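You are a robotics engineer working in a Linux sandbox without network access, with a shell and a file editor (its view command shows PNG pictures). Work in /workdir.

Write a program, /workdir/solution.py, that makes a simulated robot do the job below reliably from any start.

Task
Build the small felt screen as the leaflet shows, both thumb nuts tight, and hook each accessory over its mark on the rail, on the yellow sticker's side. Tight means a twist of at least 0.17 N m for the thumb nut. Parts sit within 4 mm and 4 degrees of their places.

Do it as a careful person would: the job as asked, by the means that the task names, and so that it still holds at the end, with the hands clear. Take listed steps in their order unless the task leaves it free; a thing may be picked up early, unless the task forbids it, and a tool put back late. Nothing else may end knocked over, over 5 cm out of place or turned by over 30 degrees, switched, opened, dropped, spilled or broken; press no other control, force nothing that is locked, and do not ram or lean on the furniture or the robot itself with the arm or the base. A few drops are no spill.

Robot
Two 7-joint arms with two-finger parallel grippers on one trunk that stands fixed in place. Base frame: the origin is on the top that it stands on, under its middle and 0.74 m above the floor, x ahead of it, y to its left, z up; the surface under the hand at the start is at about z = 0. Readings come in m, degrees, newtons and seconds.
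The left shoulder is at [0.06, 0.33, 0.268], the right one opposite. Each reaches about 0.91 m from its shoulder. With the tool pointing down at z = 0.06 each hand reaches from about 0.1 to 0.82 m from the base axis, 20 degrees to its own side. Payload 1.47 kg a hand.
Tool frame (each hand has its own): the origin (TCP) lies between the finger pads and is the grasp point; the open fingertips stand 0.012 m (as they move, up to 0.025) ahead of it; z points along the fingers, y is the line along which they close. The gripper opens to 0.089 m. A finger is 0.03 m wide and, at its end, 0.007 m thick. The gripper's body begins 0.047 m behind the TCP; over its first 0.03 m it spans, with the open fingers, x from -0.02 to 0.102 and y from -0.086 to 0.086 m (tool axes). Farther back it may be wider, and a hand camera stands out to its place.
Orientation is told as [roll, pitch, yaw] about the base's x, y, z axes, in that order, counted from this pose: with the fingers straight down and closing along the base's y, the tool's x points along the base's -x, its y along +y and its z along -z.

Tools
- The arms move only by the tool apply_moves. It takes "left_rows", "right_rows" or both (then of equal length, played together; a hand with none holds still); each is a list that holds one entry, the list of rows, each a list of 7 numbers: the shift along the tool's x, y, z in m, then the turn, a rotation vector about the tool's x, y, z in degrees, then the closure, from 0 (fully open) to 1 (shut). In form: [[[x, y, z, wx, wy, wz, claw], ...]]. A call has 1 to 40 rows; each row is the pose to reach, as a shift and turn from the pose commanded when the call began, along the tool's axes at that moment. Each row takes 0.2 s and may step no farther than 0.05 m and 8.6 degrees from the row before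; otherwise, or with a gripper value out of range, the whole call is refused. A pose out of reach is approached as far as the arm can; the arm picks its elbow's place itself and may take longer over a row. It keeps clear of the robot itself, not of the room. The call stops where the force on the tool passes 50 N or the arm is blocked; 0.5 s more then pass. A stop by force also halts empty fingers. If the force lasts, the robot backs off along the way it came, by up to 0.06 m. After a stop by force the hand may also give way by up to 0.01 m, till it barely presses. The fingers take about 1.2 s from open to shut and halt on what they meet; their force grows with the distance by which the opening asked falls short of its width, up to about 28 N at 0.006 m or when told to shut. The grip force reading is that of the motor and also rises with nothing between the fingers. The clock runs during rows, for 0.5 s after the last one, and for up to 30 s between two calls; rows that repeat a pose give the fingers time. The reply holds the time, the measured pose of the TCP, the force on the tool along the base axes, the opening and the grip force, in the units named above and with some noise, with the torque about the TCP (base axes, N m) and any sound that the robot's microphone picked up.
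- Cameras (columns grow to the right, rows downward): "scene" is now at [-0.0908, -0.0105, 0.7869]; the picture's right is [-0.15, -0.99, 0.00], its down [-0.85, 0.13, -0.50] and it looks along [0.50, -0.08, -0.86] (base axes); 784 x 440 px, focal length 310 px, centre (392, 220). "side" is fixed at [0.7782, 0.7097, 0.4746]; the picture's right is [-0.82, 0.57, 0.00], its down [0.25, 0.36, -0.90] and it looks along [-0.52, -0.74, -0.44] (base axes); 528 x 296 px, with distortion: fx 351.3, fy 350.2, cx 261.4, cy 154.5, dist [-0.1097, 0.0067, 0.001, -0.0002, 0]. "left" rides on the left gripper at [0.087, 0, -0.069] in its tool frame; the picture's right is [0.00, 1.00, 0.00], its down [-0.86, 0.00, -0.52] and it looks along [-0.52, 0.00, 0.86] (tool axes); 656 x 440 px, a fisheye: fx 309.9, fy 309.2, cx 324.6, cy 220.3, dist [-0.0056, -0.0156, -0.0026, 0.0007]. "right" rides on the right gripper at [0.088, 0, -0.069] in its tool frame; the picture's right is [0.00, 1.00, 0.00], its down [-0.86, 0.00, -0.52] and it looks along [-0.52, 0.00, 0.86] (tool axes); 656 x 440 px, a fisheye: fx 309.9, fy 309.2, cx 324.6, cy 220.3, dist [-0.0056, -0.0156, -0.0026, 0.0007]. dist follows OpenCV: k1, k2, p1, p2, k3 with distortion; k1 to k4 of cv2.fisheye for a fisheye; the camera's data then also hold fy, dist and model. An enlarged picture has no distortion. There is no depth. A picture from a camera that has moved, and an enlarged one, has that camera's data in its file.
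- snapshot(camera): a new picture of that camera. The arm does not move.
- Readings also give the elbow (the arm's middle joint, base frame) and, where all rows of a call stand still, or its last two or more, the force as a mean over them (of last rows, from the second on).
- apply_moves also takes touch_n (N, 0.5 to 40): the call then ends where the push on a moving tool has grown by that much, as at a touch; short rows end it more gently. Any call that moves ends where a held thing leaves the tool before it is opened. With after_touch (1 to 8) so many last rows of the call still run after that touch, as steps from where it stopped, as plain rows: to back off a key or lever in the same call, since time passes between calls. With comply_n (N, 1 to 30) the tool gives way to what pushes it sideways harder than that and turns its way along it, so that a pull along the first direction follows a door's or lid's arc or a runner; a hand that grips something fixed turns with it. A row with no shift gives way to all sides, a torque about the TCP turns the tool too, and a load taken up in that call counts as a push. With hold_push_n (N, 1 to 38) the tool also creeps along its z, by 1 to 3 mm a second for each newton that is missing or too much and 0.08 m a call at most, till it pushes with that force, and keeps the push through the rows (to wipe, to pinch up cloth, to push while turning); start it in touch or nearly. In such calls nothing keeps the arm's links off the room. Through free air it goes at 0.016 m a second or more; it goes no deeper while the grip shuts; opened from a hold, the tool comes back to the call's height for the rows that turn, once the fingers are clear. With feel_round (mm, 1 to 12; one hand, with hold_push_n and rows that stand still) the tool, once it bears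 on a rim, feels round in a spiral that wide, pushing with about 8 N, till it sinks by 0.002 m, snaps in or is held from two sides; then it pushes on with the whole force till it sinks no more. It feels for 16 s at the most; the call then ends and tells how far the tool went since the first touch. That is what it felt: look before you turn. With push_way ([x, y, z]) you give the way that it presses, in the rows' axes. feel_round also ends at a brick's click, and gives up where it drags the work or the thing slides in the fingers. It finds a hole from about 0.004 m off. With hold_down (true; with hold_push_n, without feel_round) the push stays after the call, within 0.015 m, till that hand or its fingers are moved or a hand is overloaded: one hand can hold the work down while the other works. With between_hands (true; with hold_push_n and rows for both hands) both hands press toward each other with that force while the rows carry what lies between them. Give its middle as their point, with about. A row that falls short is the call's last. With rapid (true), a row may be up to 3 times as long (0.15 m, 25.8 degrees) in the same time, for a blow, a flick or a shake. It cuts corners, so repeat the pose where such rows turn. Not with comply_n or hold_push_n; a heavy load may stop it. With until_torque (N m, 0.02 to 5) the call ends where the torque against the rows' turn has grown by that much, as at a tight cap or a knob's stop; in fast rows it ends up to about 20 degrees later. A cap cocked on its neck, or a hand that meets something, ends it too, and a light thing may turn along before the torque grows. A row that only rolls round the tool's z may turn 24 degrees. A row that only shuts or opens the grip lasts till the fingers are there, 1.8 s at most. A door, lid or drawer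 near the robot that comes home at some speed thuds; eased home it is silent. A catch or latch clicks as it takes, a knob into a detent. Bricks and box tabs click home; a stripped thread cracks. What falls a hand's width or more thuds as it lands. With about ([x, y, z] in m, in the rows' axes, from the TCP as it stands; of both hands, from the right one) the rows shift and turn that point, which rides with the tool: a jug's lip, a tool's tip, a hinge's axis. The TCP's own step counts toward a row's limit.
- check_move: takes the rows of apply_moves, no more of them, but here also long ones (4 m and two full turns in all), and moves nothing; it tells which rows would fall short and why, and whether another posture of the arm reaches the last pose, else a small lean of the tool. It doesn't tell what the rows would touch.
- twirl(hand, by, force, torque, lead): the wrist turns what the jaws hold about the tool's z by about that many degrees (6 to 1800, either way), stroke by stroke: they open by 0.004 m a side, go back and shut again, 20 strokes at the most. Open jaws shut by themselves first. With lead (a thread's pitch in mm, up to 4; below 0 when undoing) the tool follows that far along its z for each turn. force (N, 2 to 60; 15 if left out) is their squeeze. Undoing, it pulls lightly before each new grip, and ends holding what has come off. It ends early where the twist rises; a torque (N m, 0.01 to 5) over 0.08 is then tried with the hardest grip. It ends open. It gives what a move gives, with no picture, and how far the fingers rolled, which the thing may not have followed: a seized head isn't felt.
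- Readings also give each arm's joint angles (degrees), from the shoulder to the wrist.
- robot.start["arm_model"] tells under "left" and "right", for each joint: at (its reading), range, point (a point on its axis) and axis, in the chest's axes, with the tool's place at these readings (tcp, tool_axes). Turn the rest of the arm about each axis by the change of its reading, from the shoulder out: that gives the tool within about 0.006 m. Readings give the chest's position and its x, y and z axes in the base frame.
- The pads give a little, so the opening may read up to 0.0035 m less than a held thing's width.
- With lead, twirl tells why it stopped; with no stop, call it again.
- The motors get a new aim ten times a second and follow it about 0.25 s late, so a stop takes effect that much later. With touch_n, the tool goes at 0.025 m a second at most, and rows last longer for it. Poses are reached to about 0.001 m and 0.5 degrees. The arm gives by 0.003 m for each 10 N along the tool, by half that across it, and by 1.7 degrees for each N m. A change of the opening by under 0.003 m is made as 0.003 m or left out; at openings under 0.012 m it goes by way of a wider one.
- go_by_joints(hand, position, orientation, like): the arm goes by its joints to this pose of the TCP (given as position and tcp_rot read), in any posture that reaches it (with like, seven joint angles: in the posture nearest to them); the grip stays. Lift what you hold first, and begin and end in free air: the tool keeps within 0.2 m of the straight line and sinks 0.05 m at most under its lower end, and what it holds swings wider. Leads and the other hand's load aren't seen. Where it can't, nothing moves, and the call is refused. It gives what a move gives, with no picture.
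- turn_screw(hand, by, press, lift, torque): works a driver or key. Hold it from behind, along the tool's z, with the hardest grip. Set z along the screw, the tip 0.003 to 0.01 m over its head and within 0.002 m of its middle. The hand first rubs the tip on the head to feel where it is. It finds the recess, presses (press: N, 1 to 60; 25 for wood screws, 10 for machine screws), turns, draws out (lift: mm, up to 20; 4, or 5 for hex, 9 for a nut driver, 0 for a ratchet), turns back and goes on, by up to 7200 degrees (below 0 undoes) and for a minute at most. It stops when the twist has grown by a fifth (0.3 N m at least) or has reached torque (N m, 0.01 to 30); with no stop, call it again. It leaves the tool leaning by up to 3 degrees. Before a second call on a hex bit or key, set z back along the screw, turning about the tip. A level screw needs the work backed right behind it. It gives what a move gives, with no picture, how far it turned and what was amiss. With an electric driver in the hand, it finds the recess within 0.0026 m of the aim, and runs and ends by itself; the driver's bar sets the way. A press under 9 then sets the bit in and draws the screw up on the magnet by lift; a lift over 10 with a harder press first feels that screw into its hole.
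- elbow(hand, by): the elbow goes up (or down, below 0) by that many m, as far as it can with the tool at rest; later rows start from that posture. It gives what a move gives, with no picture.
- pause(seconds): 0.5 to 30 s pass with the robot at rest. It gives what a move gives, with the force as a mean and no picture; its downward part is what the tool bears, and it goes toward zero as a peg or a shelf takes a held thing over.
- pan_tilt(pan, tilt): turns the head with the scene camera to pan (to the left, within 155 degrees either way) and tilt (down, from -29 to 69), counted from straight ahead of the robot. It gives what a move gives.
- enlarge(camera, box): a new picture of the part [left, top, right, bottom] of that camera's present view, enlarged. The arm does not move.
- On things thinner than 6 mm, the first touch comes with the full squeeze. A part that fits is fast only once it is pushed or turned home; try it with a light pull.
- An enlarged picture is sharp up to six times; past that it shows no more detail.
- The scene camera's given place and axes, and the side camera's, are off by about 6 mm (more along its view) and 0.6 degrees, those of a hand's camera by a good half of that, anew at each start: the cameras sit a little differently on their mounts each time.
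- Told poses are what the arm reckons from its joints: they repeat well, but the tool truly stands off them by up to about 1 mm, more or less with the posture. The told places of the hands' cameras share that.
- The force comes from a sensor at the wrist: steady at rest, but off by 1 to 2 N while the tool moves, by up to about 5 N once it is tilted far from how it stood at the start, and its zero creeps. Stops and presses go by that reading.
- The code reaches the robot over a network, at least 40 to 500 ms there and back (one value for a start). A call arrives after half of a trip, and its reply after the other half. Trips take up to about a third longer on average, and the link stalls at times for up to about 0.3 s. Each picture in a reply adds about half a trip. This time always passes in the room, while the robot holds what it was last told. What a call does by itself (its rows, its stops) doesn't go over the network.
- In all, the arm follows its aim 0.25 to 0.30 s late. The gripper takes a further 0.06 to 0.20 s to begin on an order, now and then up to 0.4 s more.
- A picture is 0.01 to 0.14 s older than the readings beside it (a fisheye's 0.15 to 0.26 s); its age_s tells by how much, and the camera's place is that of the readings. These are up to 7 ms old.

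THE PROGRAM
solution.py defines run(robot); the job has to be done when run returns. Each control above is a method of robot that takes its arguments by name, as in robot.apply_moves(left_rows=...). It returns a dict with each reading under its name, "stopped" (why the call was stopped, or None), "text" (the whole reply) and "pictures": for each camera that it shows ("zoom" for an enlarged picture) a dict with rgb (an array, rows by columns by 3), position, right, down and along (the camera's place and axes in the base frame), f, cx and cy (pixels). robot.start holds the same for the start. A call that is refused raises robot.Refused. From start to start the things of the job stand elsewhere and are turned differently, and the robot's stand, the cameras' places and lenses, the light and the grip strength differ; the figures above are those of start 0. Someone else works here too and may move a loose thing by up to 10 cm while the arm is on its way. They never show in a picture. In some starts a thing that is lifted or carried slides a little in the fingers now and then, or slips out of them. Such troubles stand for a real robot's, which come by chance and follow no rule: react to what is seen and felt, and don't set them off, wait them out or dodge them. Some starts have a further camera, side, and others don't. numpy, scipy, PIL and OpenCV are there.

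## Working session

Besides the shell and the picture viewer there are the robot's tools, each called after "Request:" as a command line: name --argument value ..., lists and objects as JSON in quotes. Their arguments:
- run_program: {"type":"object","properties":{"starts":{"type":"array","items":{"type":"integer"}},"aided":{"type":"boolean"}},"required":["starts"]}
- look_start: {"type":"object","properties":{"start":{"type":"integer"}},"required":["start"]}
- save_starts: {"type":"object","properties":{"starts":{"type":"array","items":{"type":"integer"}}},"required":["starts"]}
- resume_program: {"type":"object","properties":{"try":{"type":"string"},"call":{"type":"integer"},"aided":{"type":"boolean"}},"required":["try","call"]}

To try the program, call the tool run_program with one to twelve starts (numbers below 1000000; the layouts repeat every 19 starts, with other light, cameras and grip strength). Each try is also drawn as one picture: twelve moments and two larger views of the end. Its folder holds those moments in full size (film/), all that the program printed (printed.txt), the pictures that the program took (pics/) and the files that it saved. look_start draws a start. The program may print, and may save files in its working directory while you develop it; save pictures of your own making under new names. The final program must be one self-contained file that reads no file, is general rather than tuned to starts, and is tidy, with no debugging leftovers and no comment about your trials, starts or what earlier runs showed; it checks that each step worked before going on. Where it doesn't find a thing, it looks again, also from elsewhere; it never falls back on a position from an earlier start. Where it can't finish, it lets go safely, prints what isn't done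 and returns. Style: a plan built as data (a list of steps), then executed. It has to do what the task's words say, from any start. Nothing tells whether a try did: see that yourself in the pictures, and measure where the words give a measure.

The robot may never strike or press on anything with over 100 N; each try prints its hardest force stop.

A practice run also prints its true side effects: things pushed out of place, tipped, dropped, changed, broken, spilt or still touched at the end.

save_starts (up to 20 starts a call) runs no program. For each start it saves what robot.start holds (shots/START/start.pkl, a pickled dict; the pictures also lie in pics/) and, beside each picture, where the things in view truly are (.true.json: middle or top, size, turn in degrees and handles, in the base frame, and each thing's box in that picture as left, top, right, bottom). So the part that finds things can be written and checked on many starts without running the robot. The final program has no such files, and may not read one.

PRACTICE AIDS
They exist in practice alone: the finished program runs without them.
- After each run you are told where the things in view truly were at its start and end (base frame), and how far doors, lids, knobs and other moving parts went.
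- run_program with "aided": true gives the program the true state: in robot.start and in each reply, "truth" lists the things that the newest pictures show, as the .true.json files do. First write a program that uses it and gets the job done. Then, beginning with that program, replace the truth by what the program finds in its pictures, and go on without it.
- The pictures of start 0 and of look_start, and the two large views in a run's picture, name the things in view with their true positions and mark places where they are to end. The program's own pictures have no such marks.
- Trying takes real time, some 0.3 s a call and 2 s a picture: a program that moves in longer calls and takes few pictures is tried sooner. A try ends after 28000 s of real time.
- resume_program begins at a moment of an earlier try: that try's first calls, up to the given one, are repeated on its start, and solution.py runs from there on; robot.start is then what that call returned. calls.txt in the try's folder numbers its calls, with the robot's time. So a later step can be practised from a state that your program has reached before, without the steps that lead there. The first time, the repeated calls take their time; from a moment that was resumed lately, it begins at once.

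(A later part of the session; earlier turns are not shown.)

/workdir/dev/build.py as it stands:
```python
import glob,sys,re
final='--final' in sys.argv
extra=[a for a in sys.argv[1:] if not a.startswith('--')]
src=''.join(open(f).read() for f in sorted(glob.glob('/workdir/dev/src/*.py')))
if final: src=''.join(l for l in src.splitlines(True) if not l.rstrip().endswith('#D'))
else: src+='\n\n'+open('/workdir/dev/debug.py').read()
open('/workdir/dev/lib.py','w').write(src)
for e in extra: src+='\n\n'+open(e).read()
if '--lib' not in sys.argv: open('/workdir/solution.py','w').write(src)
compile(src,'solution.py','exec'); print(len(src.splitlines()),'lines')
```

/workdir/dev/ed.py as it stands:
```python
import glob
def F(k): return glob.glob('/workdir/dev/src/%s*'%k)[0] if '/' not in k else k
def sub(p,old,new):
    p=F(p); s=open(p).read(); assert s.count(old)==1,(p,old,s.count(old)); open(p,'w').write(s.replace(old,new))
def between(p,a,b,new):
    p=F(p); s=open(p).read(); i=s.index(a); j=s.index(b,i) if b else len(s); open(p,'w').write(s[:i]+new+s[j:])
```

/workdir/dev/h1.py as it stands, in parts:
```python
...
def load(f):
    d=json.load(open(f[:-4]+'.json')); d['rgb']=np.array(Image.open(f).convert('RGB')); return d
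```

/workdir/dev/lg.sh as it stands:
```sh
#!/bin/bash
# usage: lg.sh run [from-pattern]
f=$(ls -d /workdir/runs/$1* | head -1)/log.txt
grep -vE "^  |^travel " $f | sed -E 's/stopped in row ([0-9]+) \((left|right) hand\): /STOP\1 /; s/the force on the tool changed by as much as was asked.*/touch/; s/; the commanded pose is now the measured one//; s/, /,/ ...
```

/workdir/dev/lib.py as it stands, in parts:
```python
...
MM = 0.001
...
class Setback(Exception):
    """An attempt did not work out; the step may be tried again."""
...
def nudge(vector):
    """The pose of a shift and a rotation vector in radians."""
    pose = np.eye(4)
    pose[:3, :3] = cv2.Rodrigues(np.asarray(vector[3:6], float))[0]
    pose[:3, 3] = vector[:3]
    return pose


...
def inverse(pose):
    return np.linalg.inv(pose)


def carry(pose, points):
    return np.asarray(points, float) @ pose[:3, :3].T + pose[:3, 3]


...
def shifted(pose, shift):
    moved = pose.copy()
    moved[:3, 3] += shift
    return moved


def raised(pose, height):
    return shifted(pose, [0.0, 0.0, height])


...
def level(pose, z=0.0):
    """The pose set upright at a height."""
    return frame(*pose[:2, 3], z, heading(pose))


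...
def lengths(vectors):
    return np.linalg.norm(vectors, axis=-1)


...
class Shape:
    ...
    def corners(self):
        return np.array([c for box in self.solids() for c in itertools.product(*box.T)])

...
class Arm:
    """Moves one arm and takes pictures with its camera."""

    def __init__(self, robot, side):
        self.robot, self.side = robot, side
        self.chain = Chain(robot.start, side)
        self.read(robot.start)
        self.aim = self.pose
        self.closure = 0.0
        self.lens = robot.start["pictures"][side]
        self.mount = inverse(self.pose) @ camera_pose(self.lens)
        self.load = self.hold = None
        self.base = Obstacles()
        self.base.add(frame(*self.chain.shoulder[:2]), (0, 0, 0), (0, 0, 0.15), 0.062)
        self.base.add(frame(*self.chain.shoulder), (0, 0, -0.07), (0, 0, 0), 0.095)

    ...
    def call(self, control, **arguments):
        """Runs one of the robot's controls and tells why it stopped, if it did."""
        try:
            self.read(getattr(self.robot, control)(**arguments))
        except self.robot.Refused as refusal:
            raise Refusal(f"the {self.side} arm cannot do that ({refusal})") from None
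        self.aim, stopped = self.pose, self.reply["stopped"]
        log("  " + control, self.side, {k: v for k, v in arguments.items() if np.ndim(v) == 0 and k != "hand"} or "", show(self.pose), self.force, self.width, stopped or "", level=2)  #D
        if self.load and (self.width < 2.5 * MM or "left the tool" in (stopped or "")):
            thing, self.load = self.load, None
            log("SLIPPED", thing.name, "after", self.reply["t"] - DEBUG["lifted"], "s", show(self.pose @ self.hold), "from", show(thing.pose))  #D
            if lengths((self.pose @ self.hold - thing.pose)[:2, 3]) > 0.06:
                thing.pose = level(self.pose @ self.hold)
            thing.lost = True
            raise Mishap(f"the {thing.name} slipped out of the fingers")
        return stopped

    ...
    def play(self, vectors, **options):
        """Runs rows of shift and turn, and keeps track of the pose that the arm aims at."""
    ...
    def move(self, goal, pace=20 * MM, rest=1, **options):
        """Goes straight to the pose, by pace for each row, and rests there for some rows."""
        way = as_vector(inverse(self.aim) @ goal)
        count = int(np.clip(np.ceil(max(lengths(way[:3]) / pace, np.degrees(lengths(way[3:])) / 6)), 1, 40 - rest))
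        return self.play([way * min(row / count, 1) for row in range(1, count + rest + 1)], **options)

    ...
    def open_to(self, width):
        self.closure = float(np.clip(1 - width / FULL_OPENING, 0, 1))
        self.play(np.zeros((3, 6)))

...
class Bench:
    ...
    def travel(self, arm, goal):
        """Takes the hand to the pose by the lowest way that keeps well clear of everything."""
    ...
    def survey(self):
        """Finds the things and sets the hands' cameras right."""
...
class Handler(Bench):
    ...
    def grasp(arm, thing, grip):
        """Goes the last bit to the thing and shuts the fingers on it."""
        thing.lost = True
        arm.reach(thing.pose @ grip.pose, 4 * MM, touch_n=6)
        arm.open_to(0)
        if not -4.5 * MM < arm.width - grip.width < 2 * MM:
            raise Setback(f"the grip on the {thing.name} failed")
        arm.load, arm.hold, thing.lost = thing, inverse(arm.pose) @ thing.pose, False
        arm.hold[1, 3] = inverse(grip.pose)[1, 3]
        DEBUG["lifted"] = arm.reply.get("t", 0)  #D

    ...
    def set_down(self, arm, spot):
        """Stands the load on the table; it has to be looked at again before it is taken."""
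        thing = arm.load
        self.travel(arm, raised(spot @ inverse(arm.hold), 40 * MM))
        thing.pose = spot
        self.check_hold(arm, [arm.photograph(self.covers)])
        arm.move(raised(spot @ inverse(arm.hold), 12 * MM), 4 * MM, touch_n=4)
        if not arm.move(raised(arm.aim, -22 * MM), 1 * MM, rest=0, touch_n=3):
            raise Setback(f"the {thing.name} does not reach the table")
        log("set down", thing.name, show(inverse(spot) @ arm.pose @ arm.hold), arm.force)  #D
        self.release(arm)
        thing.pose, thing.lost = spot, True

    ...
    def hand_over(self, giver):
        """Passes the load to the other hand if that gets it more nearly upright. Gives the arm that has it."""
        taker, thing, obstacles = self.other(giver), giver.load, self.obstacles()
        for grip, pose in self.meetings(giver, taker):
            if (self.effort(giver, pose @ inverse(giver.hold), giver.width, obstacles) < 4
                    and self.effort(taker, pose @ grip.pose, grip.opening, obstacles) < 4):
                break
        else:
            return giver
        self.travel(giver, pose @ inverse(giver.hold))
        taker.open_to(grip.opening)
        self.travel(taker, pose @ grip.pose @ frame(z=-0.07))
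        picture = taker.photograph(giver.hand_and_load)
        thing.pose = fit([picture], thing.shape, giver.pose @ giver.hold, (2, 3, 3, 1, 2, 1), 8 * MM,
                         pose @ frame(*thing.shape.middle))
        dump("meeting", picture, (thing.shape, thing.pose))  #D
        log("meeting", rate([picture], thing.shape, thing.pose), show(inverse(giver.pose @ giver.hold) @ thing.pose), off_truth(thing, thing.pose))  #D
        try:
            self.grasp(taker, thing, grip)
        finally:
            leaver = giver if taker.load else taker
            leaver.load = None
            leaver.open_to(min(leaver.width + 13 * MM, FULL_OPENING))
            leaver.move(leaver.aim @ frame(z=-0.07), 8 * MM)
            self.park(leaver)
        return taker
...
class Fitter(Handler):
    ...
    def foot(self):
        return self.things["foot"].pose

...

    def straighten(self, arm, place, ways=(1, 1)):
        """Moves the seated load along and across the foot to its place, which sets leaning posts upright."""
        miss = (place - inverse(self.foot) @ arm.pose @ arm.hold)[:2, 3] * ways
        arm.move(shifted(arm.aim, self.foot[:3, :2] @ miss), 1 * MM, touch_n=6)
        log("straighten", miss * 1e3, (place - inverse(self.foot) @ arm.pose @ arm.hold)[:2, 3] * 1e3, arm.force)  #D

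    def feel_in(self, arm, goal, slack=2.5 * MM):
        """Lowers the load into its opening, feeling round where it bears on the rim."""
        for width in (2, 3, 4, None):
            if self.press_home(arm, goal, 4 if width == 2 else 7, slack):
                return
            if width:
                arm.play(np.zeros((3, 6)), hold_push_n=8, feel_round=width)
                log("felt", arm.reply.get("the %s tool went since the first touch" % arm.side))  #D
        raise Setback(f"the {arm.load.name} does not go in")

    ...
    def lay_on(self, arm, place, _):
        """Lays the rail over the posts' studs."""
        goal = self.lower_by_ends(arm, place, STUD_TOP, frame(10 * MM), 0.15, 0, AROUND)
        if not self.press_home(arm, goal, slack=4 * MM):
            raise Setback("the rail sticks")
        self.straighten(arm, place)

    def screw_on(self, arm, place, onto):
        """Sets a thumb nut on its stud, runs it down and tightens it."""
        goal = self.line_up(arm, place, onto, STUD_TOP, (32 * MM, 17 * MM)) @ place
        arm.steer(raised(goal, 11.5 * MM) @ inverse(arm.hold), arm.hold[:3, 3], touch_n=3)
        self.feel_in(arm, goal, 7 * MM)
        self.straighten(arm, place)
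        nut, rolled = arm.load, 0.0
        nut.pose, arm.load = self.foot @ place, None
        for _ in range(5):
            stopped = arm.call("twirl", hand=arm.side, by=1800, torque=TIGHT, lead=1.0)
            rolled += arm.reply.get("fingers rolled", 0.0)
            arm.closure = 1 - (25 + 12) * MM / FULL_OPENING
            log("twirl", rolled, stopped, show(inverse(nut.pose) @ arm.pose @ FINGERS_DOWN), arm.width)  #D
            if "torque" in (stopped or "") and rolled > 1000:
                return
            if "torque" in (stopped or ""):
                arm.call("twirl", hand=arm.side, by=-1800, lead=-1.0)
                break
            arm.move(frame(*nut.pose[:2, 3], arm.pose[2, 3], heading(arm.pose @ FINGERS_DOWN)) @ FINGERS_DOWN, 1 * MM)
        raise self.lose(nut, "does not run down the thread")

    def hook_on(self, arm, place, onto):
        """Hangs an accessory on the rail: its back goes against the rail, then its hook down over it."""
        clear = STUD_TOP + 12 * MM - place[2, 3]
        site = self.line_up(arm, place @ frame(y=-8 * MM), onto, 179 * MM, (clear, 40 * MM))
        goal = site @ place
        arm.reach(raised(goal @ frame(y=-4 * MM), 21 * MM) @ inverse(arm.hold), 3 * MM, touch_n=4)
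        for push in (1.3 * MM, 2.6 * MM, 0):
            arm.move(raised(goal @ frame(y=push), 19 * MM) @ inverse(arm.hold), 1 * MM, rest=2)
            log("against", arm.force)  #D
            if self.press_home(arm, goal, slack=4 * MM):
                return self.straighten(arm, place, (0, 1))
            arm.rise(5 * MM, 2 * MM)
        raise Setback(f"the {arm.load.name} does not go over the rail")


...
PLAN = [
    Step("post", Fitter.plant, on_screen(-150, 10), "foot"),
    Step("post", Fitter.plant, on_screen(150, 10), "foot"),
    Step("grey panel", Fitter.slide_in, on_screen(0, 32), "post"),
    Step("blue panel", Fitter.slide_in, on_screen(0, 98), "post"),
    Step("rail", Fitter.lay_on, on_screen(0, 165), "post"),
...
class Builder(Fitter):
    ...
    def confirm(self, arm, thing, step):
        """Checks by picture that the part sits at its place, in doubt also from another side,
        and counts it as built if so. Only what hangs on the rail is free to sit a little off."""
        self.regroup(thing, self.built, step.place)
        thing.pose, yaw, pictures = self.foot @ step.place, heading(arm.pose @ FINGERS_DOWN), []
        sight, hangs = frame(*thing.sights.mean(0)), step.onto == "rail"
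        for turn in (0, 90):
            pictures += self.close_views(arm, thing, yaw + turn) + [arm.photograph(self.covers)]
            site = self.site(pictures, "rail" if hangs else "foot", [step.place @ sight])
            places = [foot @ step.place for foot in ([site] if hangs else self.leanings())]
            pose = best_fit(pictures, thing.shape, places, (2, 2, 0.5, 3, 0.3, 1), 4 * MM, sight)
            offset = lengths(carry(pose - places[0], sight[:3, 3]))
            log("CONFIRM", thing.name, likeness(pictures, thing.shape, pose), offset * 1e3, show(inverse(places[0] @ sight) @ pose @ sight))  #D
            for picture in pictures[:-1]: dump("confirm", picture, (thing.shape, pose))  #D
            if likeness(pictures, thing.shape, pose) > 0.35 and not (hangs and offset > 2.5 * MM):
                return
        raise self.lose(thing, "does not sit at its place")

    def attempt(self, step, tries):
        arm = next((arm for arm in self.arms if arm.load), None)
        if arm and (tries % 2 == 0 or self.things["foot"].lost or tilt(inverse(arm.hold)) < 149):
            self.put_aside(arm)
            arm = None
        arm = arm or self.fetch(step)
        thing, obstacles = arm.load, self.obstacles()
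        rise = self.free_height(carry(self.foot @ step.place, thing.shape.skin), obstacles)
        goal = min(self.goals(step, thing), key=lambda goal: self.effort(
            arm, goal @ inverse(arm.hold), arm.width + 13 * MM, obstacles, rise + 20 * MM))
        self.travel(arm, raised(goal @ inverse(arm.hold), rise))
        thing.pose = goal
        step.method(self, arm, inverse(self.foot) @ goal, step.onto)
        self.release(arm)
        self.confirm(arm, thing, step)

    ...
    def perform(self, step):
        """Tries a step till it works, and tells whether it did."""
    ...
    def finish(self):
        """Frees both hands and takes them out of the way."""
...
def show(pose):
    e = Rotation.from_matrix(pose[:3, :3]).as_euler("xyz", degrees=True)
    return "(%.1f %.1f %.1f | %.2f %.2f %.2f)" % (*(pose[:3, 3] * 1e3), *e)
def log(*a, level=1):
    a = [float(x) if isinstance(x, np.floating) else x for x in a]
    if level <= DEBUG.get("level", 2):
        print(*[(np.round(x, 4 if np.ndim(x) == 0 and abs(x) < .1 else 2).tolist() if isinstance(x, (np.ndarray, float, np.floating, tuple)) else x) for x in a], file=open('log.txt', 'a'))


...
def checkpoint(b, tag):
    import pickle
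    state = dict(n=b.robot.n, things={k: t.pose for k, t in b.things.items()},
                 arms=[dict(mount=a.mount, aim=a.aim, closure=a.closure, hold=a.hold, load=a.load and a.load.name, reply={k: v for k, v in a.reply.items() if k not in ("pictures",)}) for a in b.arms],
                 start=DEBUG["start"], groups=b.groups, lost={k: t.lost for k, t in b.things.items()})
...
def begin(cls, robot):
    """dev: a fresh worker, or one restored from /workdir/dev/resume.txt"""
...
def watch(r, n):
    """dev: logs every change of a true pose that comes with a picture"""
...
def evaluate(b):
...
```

```bash
cd /workdir/dev && python3 - <<'E'
from ed import *
between('70','    def straighten(','    def feel_in(','''    def straighten(self, arm, goal, place):
        """Moves the seated load from the goal to its place on the foot, which sets leaning posts upright;
        along the foot, where the pictures tell less, only half the way. Gives its new goal."""
        goal = shifted(goal, self.foot[:3, :3] @ ((place - inverse(self.foot) @ goal)[:3, 3] * (0.5, 1, 0)))
        arm.move(shifted(arm.aim, (goal - arm.pose @ arm.hold)[:3, 3] * (1, 1, 0)), 1 * MM, touch_n=6)
        log("straighten", (inverse(self.foot) @ goal - place)[:2, 3] * 1e3, (inverse(self.foot) @ arm.pose @ arm.hold - place)[:2, 3] * 1e3, arm.force)  #D
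        return goal

''')
sub('70','''            raise Setback("the rail sticks")
        self.straighten(arm, place)
''','''            raise Setback("the rail sticks")
        self.straighten(arm, goal, place)
''')
sub('70','''        self.straighten(arm, place)
        nut, rolled = arm.load, 0.0
        nut.pose, arm.load = self.foot @ place, None
''','''        nut, rolled = arm.load, 0.0
        nut.pose, arm.load = self.straighten(arm, goal, place), None
''')
sub('70','''                return self.straighten(arm, place, (0, 1))
''','''                self.straighten(arm, goal, place)
                return
''')
sub('70','offset > 2.5 * MM','offset > 3 * MM')
E
cat > xdrop.py <<'E'
def inject(b, names, seed, tilts=(0, 0, 20, 40)):
    """dev: lets each named part fall once, some calls after it was gripped"""
    rng = np.random.default_rng(seed)
    plan = {n: int(rng.integers(2, 6)) for n in names}
    plain, busy = Arm.call, []
    def call(arm, control, **k):
        stopped = plain(arm, control, **k)
        name = arm.load and next((n for n in plan if arm.load.name.endswith(n)), None)
        if name and not busy and control != "twirl":
            plan[name] -= 1
            if plan[name] <= 0:
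                del plan[name]; busy.append(1)
                try:
                    thing, arm.load = arm.load, None
                    lean = rng.choice(tilts) * (carry(arm.pose @ arm.hold, thing.shape.corners())[:, 2].min() > 0.06)
                    if lean:
                        axis = [1, 0] if "panel" not in name and name != "rail" and rng.uniform() < .5 else [0, 1] if "panel" not in name and name != "rail" else [1, 0]
                        arm.move(arm.aim @ nudge(np.r_[0, 0, 0, np.radians(lean) * rng.choice([-1, 1]) * np.array(axis), 0]))
                    log("NOTE DROP", thing.name, "lean", lean, show(arm.pose @ arm.hold))
                    arm.open_to(arm.width + 14 * MM); arm.closure = 1.0
                    arm.load = thing
                    arm.play(np.zeros((3, 6)))
                finally:
                    busy.clear()
        return stopped
    Arm.call = call


def run(robot):
    b, resumed = begin(Builder, robot)
    watch(robot.start, 0)
    seed = int(abs(robot.start["pictures"]["right"]["f"]) * 1000 + SEED)
    inject(b, DROPS, seed)
    try:
        if not resumed:
            b.survey(); checkpoint(b, "survey")
        for k, step in enumerate(PLAN[:UNTIL]):
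            if k < len(b.built) - 1: continue
            if not b.perform(step): break
            checkpoint(b, "step%d" % k)
        b.finish()
    except Setback as e:
        log("SETBACK final", str(e))
    evaluate(b)
E
echo 'DROPS, SEED, UNTIL = ["nut", "card pocket", "pen cup", "headset hook", "clip dish"], 0, 11' > xcfg.py
python3 build.py xcfg.py xdrop.py; grep CHECKPOINT ../runs/035_start35/log.txt | tr '\n' ' '; echo runs/035_start35/ck_step4.pkl > resume.txt; (timeout 1500 python3 -W ignore m3.py 0 40 0 1 2 3 4 5 6 > /tmp/m3a.txt 2>&1 &)
```

```text
2277 lines
CHECKPOINT survey call 202 CHECKPOINT step0 call 240 CHECKPOINT step1 call 270 CHECKPOINT step2 call 340 CHECKPOINT step3 call 402 CHECKPOINT step4 call 460 CHECKPOINT step5 call 547 CHECKPOINT step6 call 635 CHECKPOINT step7 call 685 CHECKPOINT step8 call 725 CHECKPOINT step9 call 760 CHECKPOINT step10 call 794 
```

Request:
resume_program --try "035_start35" --call 460 --aided true

```text
start 35: the program crashed; ended at 733 s after 0 calls; force stops 0; side effects: none; picture: runs/036_start35/film.png
truly, at the start (base frame, m): screen foot middle [0.32, 0.018, 0.016], turned -88.0 degrees; grooved post middle [0.392, -0.386, 0.101], turned -58.0 degrees; grooved post middle [0.451, -0.349, 0.101], turned -58.0 degrees; grey felt panel middle [0.33, -0.256, 0.045], turned 8.0 degrees; blue felt panel middle [0.324, -0.209, 0.045], turned 8.0 degrees; top rail middle [0.415, 0.092, 0.007], turned -89.0 degrees; pen cup middle [0.405, 0.484, 0.047], turned -101.0 degrees; card pocket middle [0.246, 0.327, 0.034], turned -58.0 degrees; clip dish middle [0.433, 0.355, 0.027], turned -70.0 degrees; headset hook middle [0.572, 0.338, 0.037], turned -17.0 degrees; thumb nut middle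 [0.154, -0.045, 0.011], turned 75.0 degrees; thumb nut middle [0.223, -0.104, 0.011], turned -126.0 degrees; leaflet middle [0.584, 0.014, 0.133], turned -88.0 degrees; panel holder middle [0.327, -0.232, 0.014], turned -82.0 degrees
truly, at the end (base frame, m): screen foot middle [0.32, 0.018, 0.016], turned -88.0 degrees; grooved post middle [0.328, 0.169, 0.099], turned -88.0 degrees; grooved post middle [0.338, -0.131, 0.099], turned -88.0 degrees; grey felt panel middle [0.332, 0.018, 0.065], turned -88.0 degrees; blue felt panel middle [0.332, 0.019, 0.131], turned -88.0 degrees; top rail middle [0.332, 0.02, 0.172], turned -88.0 degrees; pen cup middle [0.405, 0.484, 0.047], turned -101.0 degrees; card pocket middle [0.246, 0.327, 0.034], turned -58.0 degrees; clip dish middle [0.433, 0.355, 0.027], turned -70.0 degrees; headset hook middle [0.572, 0.338, 0.037], turned -17.0 degrees; thumb nut middle [0.154, -0.045, 0.011], turned 75.0 degrees; thumb nut middle [0.223, -0.104, 0.011], turned -126.0 degrees; leaflet middle [0.584, 0.014, 0.133], turned -88.0 degrees; panel holder middle [0.327, -0.232, 0.014], turned -82.0 degrees; post holder middle [0.421, -0.367, 0.014], turned -58.0 degrees
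Traceback (most recent call last):
  File "solution.py", line 2265, in run
    seed = int(abs(robot.start["pictures"]["right"]["f"]) * 1000 + SEED)
                   ~~~~~~~~~~~~~~~~~~~~~~~^^^^^^^^^
KeyError: 'right'
```

```bash
cd /workdir/dev && sed -i 's/abs(robot.start\["pictures"\]/abs(DEBUG["start"]["pictures"]/' xdrop.py && python3 build.py xcfg.py xdrop.py
```

```text
2277 lines
```

Request:
resume_program --try "035_start35" --call 460 --aided true

```text
start 35: the program ran to its end; ended at 2513 s after 1129 calls; force stops 0; side effects: none; picture: runs/037_start35/film.png
truly, at the start (base frame, m): screen foot middle [0.32, 0.018, 0.016], turned -88.0 degrees; grooved post middle [0.392, -0.386, 0.101], turned -58.0 degrees; grooved post middle [0.451, -0.349, 0.101], turned -58.0 degrees; grey felt panel middle [0.33, -0.256, 0.045], turned 8.0 degrees; blue felt panel middle [0.324, -0.209, 0.045], turned 8.0 degrees; top rail middle [0.415, 0.092, 0.007], turned -89.0 degrees; pen cup middle [0.405, 0.484, 0.047], turned -101.0 degrees; card pocket middle [0.246, 0.327, 0.034], turned -58.0 degrees; clip dish middle [0.433, 0.355, 0.027], turned -70.0 degrees; headset hook middle [0.572, 0.338, 0.037], turned -17.0 degrees; thumb nut middle [0.154, -0.045, 0.011], turned 75.0 degrees; thumb nut middle [0.223, -0.104, 0.011], turned -126.0 degrees; leaflet middle [0.584, 0.014, 0.133], turned -88.0 degrees; panel holder middle [0.327, -0.232, 0.014], turned -82.0 degrees
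truly, at the end (base frame, m): screen foot middle [0.32, 0.018, 0.016], turned -88.0 degrees; grooved post middle [0.328, 0.169, 0.099], turned -88.0 degrees; grooved post middle [0.338, -0.131, 0.099], turned -88.0 degrees; grey felt panel middle [0.333, 0.018, 0.065], turned -88.0 degrees; blue felt panel middle [0.333, 0.019, 0.131], turned -88.0 degrees; top rail middle [0.332, 0.02, 0.172], turned -88.0 degrees; pen cup middle [0.405, 0.484, 0.047], turned -101.0 degrees; card pocket middle [0.246, 0.327, 0.034], turned -58.0 degrees; clip dish middle [0.433, 0.355, 0.027], turned -70.0 degrees; headset hook middle [0.572, 0.338, 0.037], turned -17.0 degrees; thumb nut middle [0.347, 0.269, 0.011], turned 77.0 degrees; thumb nut middle [0.328, 0.169, 0.196], turned 143.0 degrees
nut at -150 mm along the foot: the second nut slipped out of the fingers
nut at -150 mm along the foot: the left hand fell short (stopped in row 4 (left hand): the force on the tool changed by as much as was asked; the commanded pose now lies on the row's line, as far along as the tool got)
nut at -150 mm along the foot: the right hand fell short (stopped in row 4 (right hand): the force on the tool changed by as much as was asked; the commanded pose now lies on the row's line, as far along as the tool got)
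nut at -150 mm along the foot: the right hand fell short (stopped in row 4 (right hand): the force on the tool changed by as much as was asked; the commanded pose now lies on the row's line, as far along as the tool got)
nut at -150 mm along the foot: the left hand fell short (stopped in row 3 (left hand): the force on the tool changed by as much as was asked; the commanded pose now lies on the row's line, as far along as the tool got)
nut at -150 mm along the foot: the left hand fell short (stopped in row 3 (left hand): the force on the tool changed by as much as was asked; the commanded pose now lies on the row's line, as far along as the tool got)
nut at -150 mm along the foot: the second nut is not where it was
```

```bash
cd /workdir && dev/lg.sh 037_start35 . 150 | grep -v "^match\|^screen\|^site" | head -70; cat /tmp/m3a.txt
```

```text
TAKE second nut left 0.91 (0.0 0.0 31.1 | 180.00 0.00 180.00)
last look 0.83 (-0.0 -0.2 0.1 | 0.00 0.00 -0.00) true-est 0.3 0.4 0.2 tilt 0/0.0
NOTE DROP second nut lean 0 (327.7 168.4 209.2 | 0.10 0.00 -88.40)
SLIPPED second nut after 13.7 s (327.8 168.4 209.1 | 0.10 -0.10 -88.30) from (222.7 -104.4 -0.1 | 0.00 0.00 0.00)
SETBACK nut at -150 mm along the foot the second nut slipped out of the fingers
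 TRUE thumb nut [328,169,196,147,0] call 535
recognise second nut [0.35,0.48,0.27,0.13]
INSPECT1 second nut 0.48 (355.8 171.9 7.0 | 68.00 -0.00 -170.77) OFF true-est 27.9 174.6 61.4 tilt 0/68.0
recognise second nut [0.57,0.37,0.47,0.35,0.58,0.45,-0.08]
INSPECT2 second nut 0.35 (324.3 179.7 12.1 | 90.00 -0.00 89.76) OFF true-est -10.7 183.9 -7.1 tilt 0/90.0
pick out second nut 0.0775 (285.8 -159.3 7.3 | 68.00 -0.00 179.88)
pick out second nut 0.0374 (274.2 191.7 7.3 | 68.00 -0.00 11.94)
pick out second nut 0.0289 (358.7 183.2 7.3 | 68.00 -0.00 11.54)
recognise second nut [0.27,0.3,0.32,0.42]
INSPECT1 second nut 0.42 (284.7 -149.2 21.7 | -180.00 -0.00 -0.00) OFF true-est -130.7 -104.2 -0.2 tilt 0/180.0
recognise second nut [0.18,0.3,0.27,0.29,0.19,0.27,0.24]
INSPECT2 second nut 0.3 (280.3 -152.3 -0.4 | 0.00 0.01 -0.00) OFF true-est -126.3 107.3 0.6 tilt 0/0.0
recognise second nut [0.2,0.34,0.44,0.37]
INSPECT1 second nut 0.34 (268.2 178.3 0.0 | 0.00 0.00 -0.00) OFF true-est 59.8 -9.3 185.2 tilt 0/0.0
recognise second nut [0.29,0.3,0.33,0.23,0.25,0.27,0.17]
INSPECT2 second nut 0.29 (271.0 183.5 -0.0 | 0.00 0.00 0.00) OFF true-est 57.0 -14.5 185.2 tilt 0/0.0
recognise second nut [0.27,0.47,0.36,0.22]
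INSPECT1 second nut 0.47 (355.0 182.2 0.0 | -0.00 0.00 -0.00) OFF true-est -27.0 -13.2 185.1 tilt 0/0.0
recognise second nut [0.35,0.31,0.36,0.22,0.31,0.24,0.24]
INSPECT2 second nut 0.35 (354.4 182.1 -0.1 | -0.00 -0.00 0.00) OFF true-est -26.4 -13.1 185.2 tilt 0/0.0
pick out second nut 0.0775 (285.8 -159.3 7.3 | 68.00 -0.00 179.88)
pick out second nut 0.0461 (519.9 -16.0 12.3 | 90.00 -0.00 -92.03)
pick out second nut 0.0374 (274.2 191.7 7.3 | 68.00 -0.00 11.94)
recognise second nut [0.26,0.31,0.33,0.19]
INSPECT1 second nut 0.31 (285.8 -148.0 -0.0 | -0.00 0.00 -0.00) OFF true-est -131.8 103.0 0.2 tilt 0/0.0
recognise second nut [0.26,0.23,0.28,0.15,0.28,0.2,0.25]
INSPECT2 second nut 0.26 (281.4 -150.0 0.2 | -0.00 -0.00 0.00) OFF true-est -127.4 105.0 -0.1 tilt 0/0.0
recognise second nut [0.52,0.6,0.46,0.43]
INSPECT1 second nut 0.0 (518.4 -20.7 12.4 | 90.00 -0.00 -89.62) OFF true-est -190.9 183.7 178.4 tilt 0/90.0
recognise second nut [0.54,0.2,0.6,0.25,0.48,0.49,0.34]
INSPECT2 second nut 0.0 (513.0 10.7 12.0 | 89.99 0.00 -3.47) OFF true-est -194.2 184.0 -157.6 tilt 0/90.0
recognise second nut [0.2,0.34,0.44,0.36]
INSPECT1 second nut 0.34 (268.2 178.2 0.0 | -0.00 -0.00 -0.00) OFF true-est 59.8 -9.2 185.1 tilt 0/0.0
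recognise second nut [0.28,0.26,0.32,0.17,0.15,0.21,0.27]
INSPECT2 second nut 0.32 (259.6 181.2 11.8 | 90.00 -0.00 93.89) OFF true-est -16.8 184.2 56.6 tilt 0/90.0
recognise second nut [0.24,0.49,0.32,0.25]
INSPECT1 second nut 0.49 (355.1 182.4 -0.0 | 0.00 -0.00 -0.00) OFF true-est -27.1 -13.4 185.2 tilt 0/0.0
recognise second nut [0.32,0.3,0.28,0.19,0.27,0.15,-0.08]
INSPECT2 second nut 0.32 (352.5 188.7 0.1 | -0.00 -0.00 0.00) OFF true-est -24.5 -19.7 185.0 tilt 0/0.0
TAKE first nut left 0.91 (0.0 0.0 31.1 | 180.00 0.00 30.00)
last look 0.91 (-0.0 -0.2 0.1 | -0.01 0.00 0.00) true-est -0.8 0.5 -0.0 tilt 0/0.0
 TRUE thumb nut [328,168,222,137,0] call 833
hold 0.77 (-0.1 0.1 0.1 | -0.03 -0.05 0.00) sag 0.76 true-est -0.3 -0.6 -0.4 tilt 0/0.2
SETBACK nut at -150 mm along the foot the left hand fell short (STOP4 touch
 TRUE thumb nut [350,270,50,120,2] call 840
hold 0.55 (-0.1 0.3 -0.0 | 0.04 0.02 0.00) sag 1.29 true-est -0.2 0.3 -0.8 tilt 2/0.1
set down first nut (0.4 -0.5 1.2 | 0.08 0.04 -0.10) [0.0,-0.4,-0.4]
 TRUE thumb nut [351,270,11,120,0] call 853
pick out second nut 1.75 (359.4 279.9 7.3 | 68.00 0.00 -11.11)
pick out second nut 0.0626 (285.5 -158.6 7.3 | 68.00 -0.00 179.23)
pick out second nut 0.062 (270.6 191.6 7.3 | 68.00 -0.00 20.79)
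recognise second nut [0.35,0.12,0.23,0.14]
INSPECT1 second nut 0.35 (329.3 220.2 7.3 | 67.98 0.00 2.46) OFF true-est 23.8 21.7 -54.7 tilt 0/68.0
recognise second nut [0.38,0.21,0.47,0.04,0.39,0.29,0.25]
INSPECT2 second nut 0.38 (313.2 183.3 11.9 | 90.00 0.00 94.25) OFF true-est 83.6 -0.9 33.3 tilt 0/90.0
recognise second nut [0.27,0.25,0.41,0.24]
INSPECT1 second nut 0.25 (285.5 -146.1 -0.0 | 0.00 0.00 0.00) OFF true-est 41.5 315.1 185.2 tilt 0/0.0
recognise second nut [0.27,0.25,0.25,0.19,0.29,0.26,0.15]
INSPECT2 second nut 0.29 (284.5 -146.0 -8.0 | 3.60 -5.70 -0.17) OFF true-est 61.6 327.0 167.8 tilt 0/6.7
recognise second nut [0.76,0.32,0.17,0.32]
INSPECT1 second nut 0.32 (268.2 178.1 0.0 | -0.00 -0.00 -0.00) OFF true-est 82.8 91.9 0.1 tilt 0/0.0
recognise second nut [0.26,0.26,0.3,0.18,0.23,0.17,0.23]
INSPECT2 second nut 0.26 (269.4 183.5 0.0 | 0.00 -0.01 0.00) OFF true-est 81.6 86.5 0.1 tilt 0/0.0
pick out second nut 2.86 (359.4 279.9 7.3 | 68.00 0.00 -11.11)
pick out second nut 0.0626 (285.5 -158.6 7.3 | 68.00 -0.00 179.23)
38 L0 post rest1 t89 at [ 322 -416] gap 10 FAIL 20s takes 0 meet 0 ['the post is out of reach', 'the post is out of reach']
39 of 40
```

```bash
cd /workdir/dev && python3 - <<'E'
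from ed import *
sub('40','''            if lengths((self.pose @ self.hold - thing.pose)[:2, 3]) > 0.06:
                thing.pose = level(self.pose @ self.hold)
            thing.lost = True
''','''            below = level(self.pose @ self.hold)
            thing.pose = next((pose for pose in self.berths[::-1] if lengths((pose - below)[:2, 3]) < 0.06), below)
            thing.lost = True
''')
sub('40','''    """Moves one arm and takes pictures with its camera."""
''','''    """Moves one arm and takes pictures with its camera.

    load is the thing in its fingers, hold that thing's pose in the tool's axes, and berths are the
    poses that it came from and is bound for.
    """
''')
sub('40','''        self.load = self.hold = None
''','''        self.load, self.hold, self.berths = None, None, []
''')
sub('60','''        arm.load, arm.hold, thing.lost = thing, inverse(arm.pose) @ thing.pose, False
''','''        thing.lost = False
        arm.load, arm.hold, arm.berths = thing, inverse(arm.pose) @ thing.pose, [thing.pose]
''')
sub('60','''        self.travel(arm, raised(spot @ inverse(arm.hold), 40 * MM))
        thing.pose = spot
''','''        arm.berths.append(spot)
        self.travel(arm, raised(spot @ inverse(arm.hold), 40 * MM))
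''')
sub('60','''        try:
            self.grasp(taker, thing, grip)
''','''        try:
            self.grasp(taker, thing, grip)
            taker.berths = []
''')
sub('70','''        self.travel(arm, raised(goal @ inverse(arm.hold), rise))
        thing.pose = goal
''','''        arm.berths.append(goal)
        self.travel(arm, raised(goal @ inverse(arm.hold), rise))
''')
E
sed -i 's/int(rng.integers(2, 6))/int(rng.integers(*CALLS))/' xdrop.py
echo 'DROPS, SEED, UNTIL, CALLS = ["nut", "card pocket", "pen cup", "headset hook", "clip dish"], 0, 11, (2, 6)' > xcfg.py
python3 build.py xcfg.py xdrop.py
```

```text
2283 lines
```

Request:
resume_program --try "035_start35" --call 460 --aided true

```text
start 35: the program ran to its end; ended at 2697 s after 1124 calls; force stops 0; side effects: none; picture: runs/038_start35/film.png
truly, at the start (base frame, m): screen foot middle [0.32, 0.018, 0.016], turned -88.0 degrees; grooved post middle [0.392, -0.386, 0.101], turned -58.0 degrees; grooved post middle [0.451, -0.349, 0.101], turned -58.0 degrees; grey felt panel middle [0.33, -0.256, 0.045], turned 8.0 degrees; blue felt panel middle [0.324, -0.209, 0.045], turned 8.0 degrees; top rail middle [0.415, 0.092, 0.007], turned -89.0 degrees; pen cup middle [0.405, 0.484, 0.047], turned -101.0 degrees; card pocket middle [0.246, 0.327, 0.034], turned -58.0 degrees; clip dish middle [0.433, 0.355, 0.027], turned -70.0 degrees; headset hook middle [0.572, 0.338, 0.037], turned -17.0 degrees; thumb nut middle [0.154, -0.045, 0.011], turned 75.0 degrees; thumb nut middle [0.223, -0.104, 0.011], turned -126.0 degrees; leaflet middle [0.584, 0.014, 0.133], turned -88.0 degrees; panel holder middle [0.327, -0.232, 0.014], turned -82.0 degrees
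truly, at the end (base frame, m): screen foot middle [0.32, 0.018, 0.016], turned -88.0 degrees; grooved post middle [0.327, 0.169, 0.099], turned -89.0 degrees; grooved post middle [0.338, -0.131, 0.099], turned -89.0 degrees; grey felt panel middle [0.332, 0.019, 0.065], turned -88.0 degrees; blue felt panel middle [0.333, 0.019, 0.131], turned -88.0 degrees; top rail middle [0.332, 0.019, 0.172], turned -88.0 degrees; pen cup middle [0.674, 0.255, 0.024], turned -93.0 degrees; card pocket middle [0.317, 0.049, 0.148], turned -88.0 degrees; clip dish middle [0.458, 0.364, 0.027], turned -47.0 degrees; headset hook middle [0.572, 0.338, 0.037], turned -17.0 degrees; thumb nut middle [0.338, -0.131, 0.19], turned -65.0 degrees; thumb nut middle [0.327, 0.169, 0.19], turned 121.0 degrees
nut at -150 mm along the foot: the second nut slipped out of the fingers
card pocket at -32 mm along the foot: the card pocket slipped out of the fingers
card pocket at -32 mm along the foot: the clip dish is not where it was
pen cup at -96 mm along the foot: the pen cup slipped out of the fingers
pen cup at -96 mm along the foot: the pen cup is not to be seen
pen cup at -96 mm along the foot: the pen cup is not to be seen
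pen cup at -96 mm along the foot: the pen cup is not to be seen
pen cup at -96 mm along the foot: the pen cup is not to be seen
pen cup at -96 mm along the foot: the pen cup is not to be seen
pen cup at -96 mm along the foot: the pen cup is not to be seen
```

```bash
cd /workdir && dev/lg.sh 038_start35 . 140 | grep -v "^match\|^screen\|^site\|^recog\|^twirl\|^straig\|^against" | head -64
```

```text
TAKE second nut left 0.91 (0.0 0.0 31.1 | 180.00 0.00 180.00)
last look 0.86 (0.3 0.1 0.2 | 0.00 0.00 -0.00) true-est -0.0 0.0 0.1 tilt 0/0.0
NOTE DROP second nut lean 0 (327.6 168.6 208.9 | -0.10 -0.10 91.70)
SLIPPED second nut after 10.0 s (327.6 168.8 208.7 | -0.10 0.10 91.80) from (223.0 -104.0 0.0 | 0.00 0.00 0.00)
SETBACK nut at -150 mm along the foot the second nut slipped out of the fingers
 TRUE thumb nut [328,169,196,-35,0] call 533
INSPECT1 second nut 0.85 (327.9 170.2 178.9 | -0.00 0.01 91.86) OFF true-est -1.2 -0.1 6.2 tilt 0/0.0
INSPECT2 second nut 0.82 (327.6 167.8 185.7 | 0.24 1.45 91.87) true-est 0.9 -0.4 -0.5 tilt 0/1.5
TAKE second nut left 0.96 (0.0 0.0 31.1 | 180.00 0.00 180.00)
last look 0.92 (0.2 -0.3 -0.1 | -0.00 -0.02 -0.00) true-est 0.5 -0.1 0.0 tilt 0/1.4
 TRUE thumb nut [328,168,222,145,1] call 605
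hold 0.68 (0.2 -0.2 0.0 | 0.05 -0.03 -0.00) sag 0.76 true-est -0.1 0.2 0.4 tilt 1/0.2
 TRUE thumb nut [327,169,206,145,1] call 608
hold 0.69 (-0.0 -0.0 0.1 | 0.09 -0.03 -0.00) sag 0.86 true-est -0.0 0.3 0.1 tilt 1/0.3
home (0.3 0.6 6.1 | 0.07 -0.13 -0.10) [-0.1,-0.2,0.1] True
 TRUE thumb nut [327,169,190,121,0] call 621
CONFIRM second nut 0.85 0.47 (-0.2 0.0 -0.4 | -0.23 0.06 -0.00)
CHECKPOINT step5 call 622
TAKE first nut left 0.91 (0.0 0.0 31.1 | 180.00 0.00 30.00)
last look 0.88 (0.1 -0.1 0.1 | -0.01 0.01 0.00) true-est -0.8 0.5 0.0 tilt 0/0.0
 TRUE thumb nut [337,-131,222,-43,0] call 693
hold 0.79 (-0.1 0.2 0.0 | 0.02 0.03 0.00) sag 0.17 true-est -0.2 -0.6 -0.2 tilt 0/0.2
 TRUE thumb nut [337,-131,207,-43,0] call 696
hold 0.75 (-0.0 0.1 0.0 | 0.09 0.08 0.00) sag 0.31 true-est -0.1 -0.6 -0.0 tilt 0/0.1
home (0.7 0.5 8.8 | -0.02 -0.06 -0.05) [-0.8,0.6,-0.5] True
 TRUE thumb nut [338,-133,199,-43,0] call 700
hold 0.64 (-0.0 0.0 -0.1 | 0.03 0.03 0.00) sag 1.37 true-est 0.1 -0.0 0.1 tilt 0/0.0
felt [-0.0008,0.0012,-0.0001]
home (0.1 0.3 7.3 | -0.03 -0.17 -0.35) [-0.7,0.5,-0.7] True
 TRUE thumb nut [338,-132,198,-43,5] call 703
hold 0.63 (-0.3 -0.1 0.0 | 0.02 0.02 0.00) sag 0.43 true-est 0.2 -0.1 0.5 tilt 5/0.2
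felt [0.0008,0.0039,-0.0007]
home (-3.7 -0.0 4.7 | 0.36 -0.98 -0.26) [-1.3,0.0,0.2] True
 TRUE thumb nut [338,-131,190,-65,0] call 715
CONFIRM first nut 0.75 0.69 (-0.4 0.4 -0.3 | 1.85 0.07 0.00)
CHECKPOINT step6 call 716
TAKE card pocket right 2.57 (0.0 0.0 69.0 | 180.00 0.00 -0.00)
last look 0.89 (-0.1 0.4 0.1 | -0.02 0.02 -0.09) true-est 0.3 -0.2 0.4 tilt 0/0.1
NOTE DROP card pocket lean 0 (291.8 278.9 139.9 | -1.00 1.28 -59.54)
SLIPPED card pocket after 7.8 s (291.6 279.9 139.8 | -1.00 1.28 -59.54) from (259.5 335.5 -0.4 | 0.09 -0.02 -58.83)
SETBACK card pocket at -32 mm along the foot the card pocket slipped out of the fingers
 TRUE card pocket [348,349,25,-68,90] call 758
 TRUE clip dish [458,364,27,-47,0] call 758
INSPECT1 card pocket 0.2 (377.3 384.5 25.1 | 154.89 89.97 51.75) OFF true-est 0.1 -4.7 7.2 tilt 90/90.0
INSPECT2 card pocket 0.24 (371.4 387.3 24.7 | 147.95 89.96 52.34) OFF true-est -0.3 -3.9 6.4 tilt 90/90.0
pick out card pocket 0.43 (315.5 341.5 25.0 | 46.68 -90.00 117.75)
pick out card pocket 0.0376 (343.6 365.1 59.7 | 138.28 0.00 -166.92)
pick out card pocket 0.0235 (353.1 302.1 0.0 | -0.00 0.01 -178.87)
INSPECT1 card pocket 0.34 (312.5 341.4 24.5 | 96.22 -89.99 69.49) true-est 0.5 -0.4 -1.5 tilt 90/90.0
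INSPECT2 card pocket 0.7 (311.6 342.0 24.9 | 28.87 -89.94 136.38) true-est 0.1 -0.4 -0.6 tilt 90/89.9
TAKE clip dish left 9.28 (0.0 0.0 54.0 | 180.00 0.00 180.00)
SETBACK card pocket at -32 mm along the foot the clip dish is not where it was
INSPECT1 clip dish 0.42 (476.1 380.3 -0.4 | 0.10 -0.02 -47.40) true-est -0.3 -0.6 1.0 tilt 0/0.1
INSPECT2 clip dish 0.69 (475.8 380.7 0.4 | 0.07 -0.01 -47.25) true-est 0.2 -0.7 0.2 tilt 0/0.1
TAKE card pocket left 8.26 (12.1 0.0 67.0 | 180.00 -60.00 180.00)
last look 0.79 (0.1 -0.3 -0.4 | -0.05 0.02 -0.05) true-est 0.4 -0.0 -0.3 tilt 90/89.9
 TRUE card pocket [320,270,75,90,0] call 885
hold 0.44 (0.2 -0.3 -0.2 | -0.02 -0.04 0.14) sag 1.42 true-est 0.2 0.1 0.4 tilt 0/0.1
set down card pocket (0.2 -0.0 -0.3 | 0.02 0.04 -0.15) [0.0,-0.3,0.4]
 TRUE card pocket [319,270,34,90,0] call 894
INSPECT1 card pocket 0.45 (304.2 270.0 -0.3 | 0.02 0.00 90.56) true-est -0.2 0.9 0.3 tilt 0/0.0
INSPECT2 card pocket 0.74 (303.9 269.8 0.3 | 0.09 0.01 90.08) true-est 0.1 0.7 -0.3 tilt 0/0.1
TAKE card pocket right 1.66 (0.0 0.0 69.0 | 180.00 0.00 -0.00)
last look 0.84 (-0.3 0.3 -0.3 | -0.01 -0.03 -0.16) true-est 0.0 0.1 -0.0 tilt 0/0.1
```

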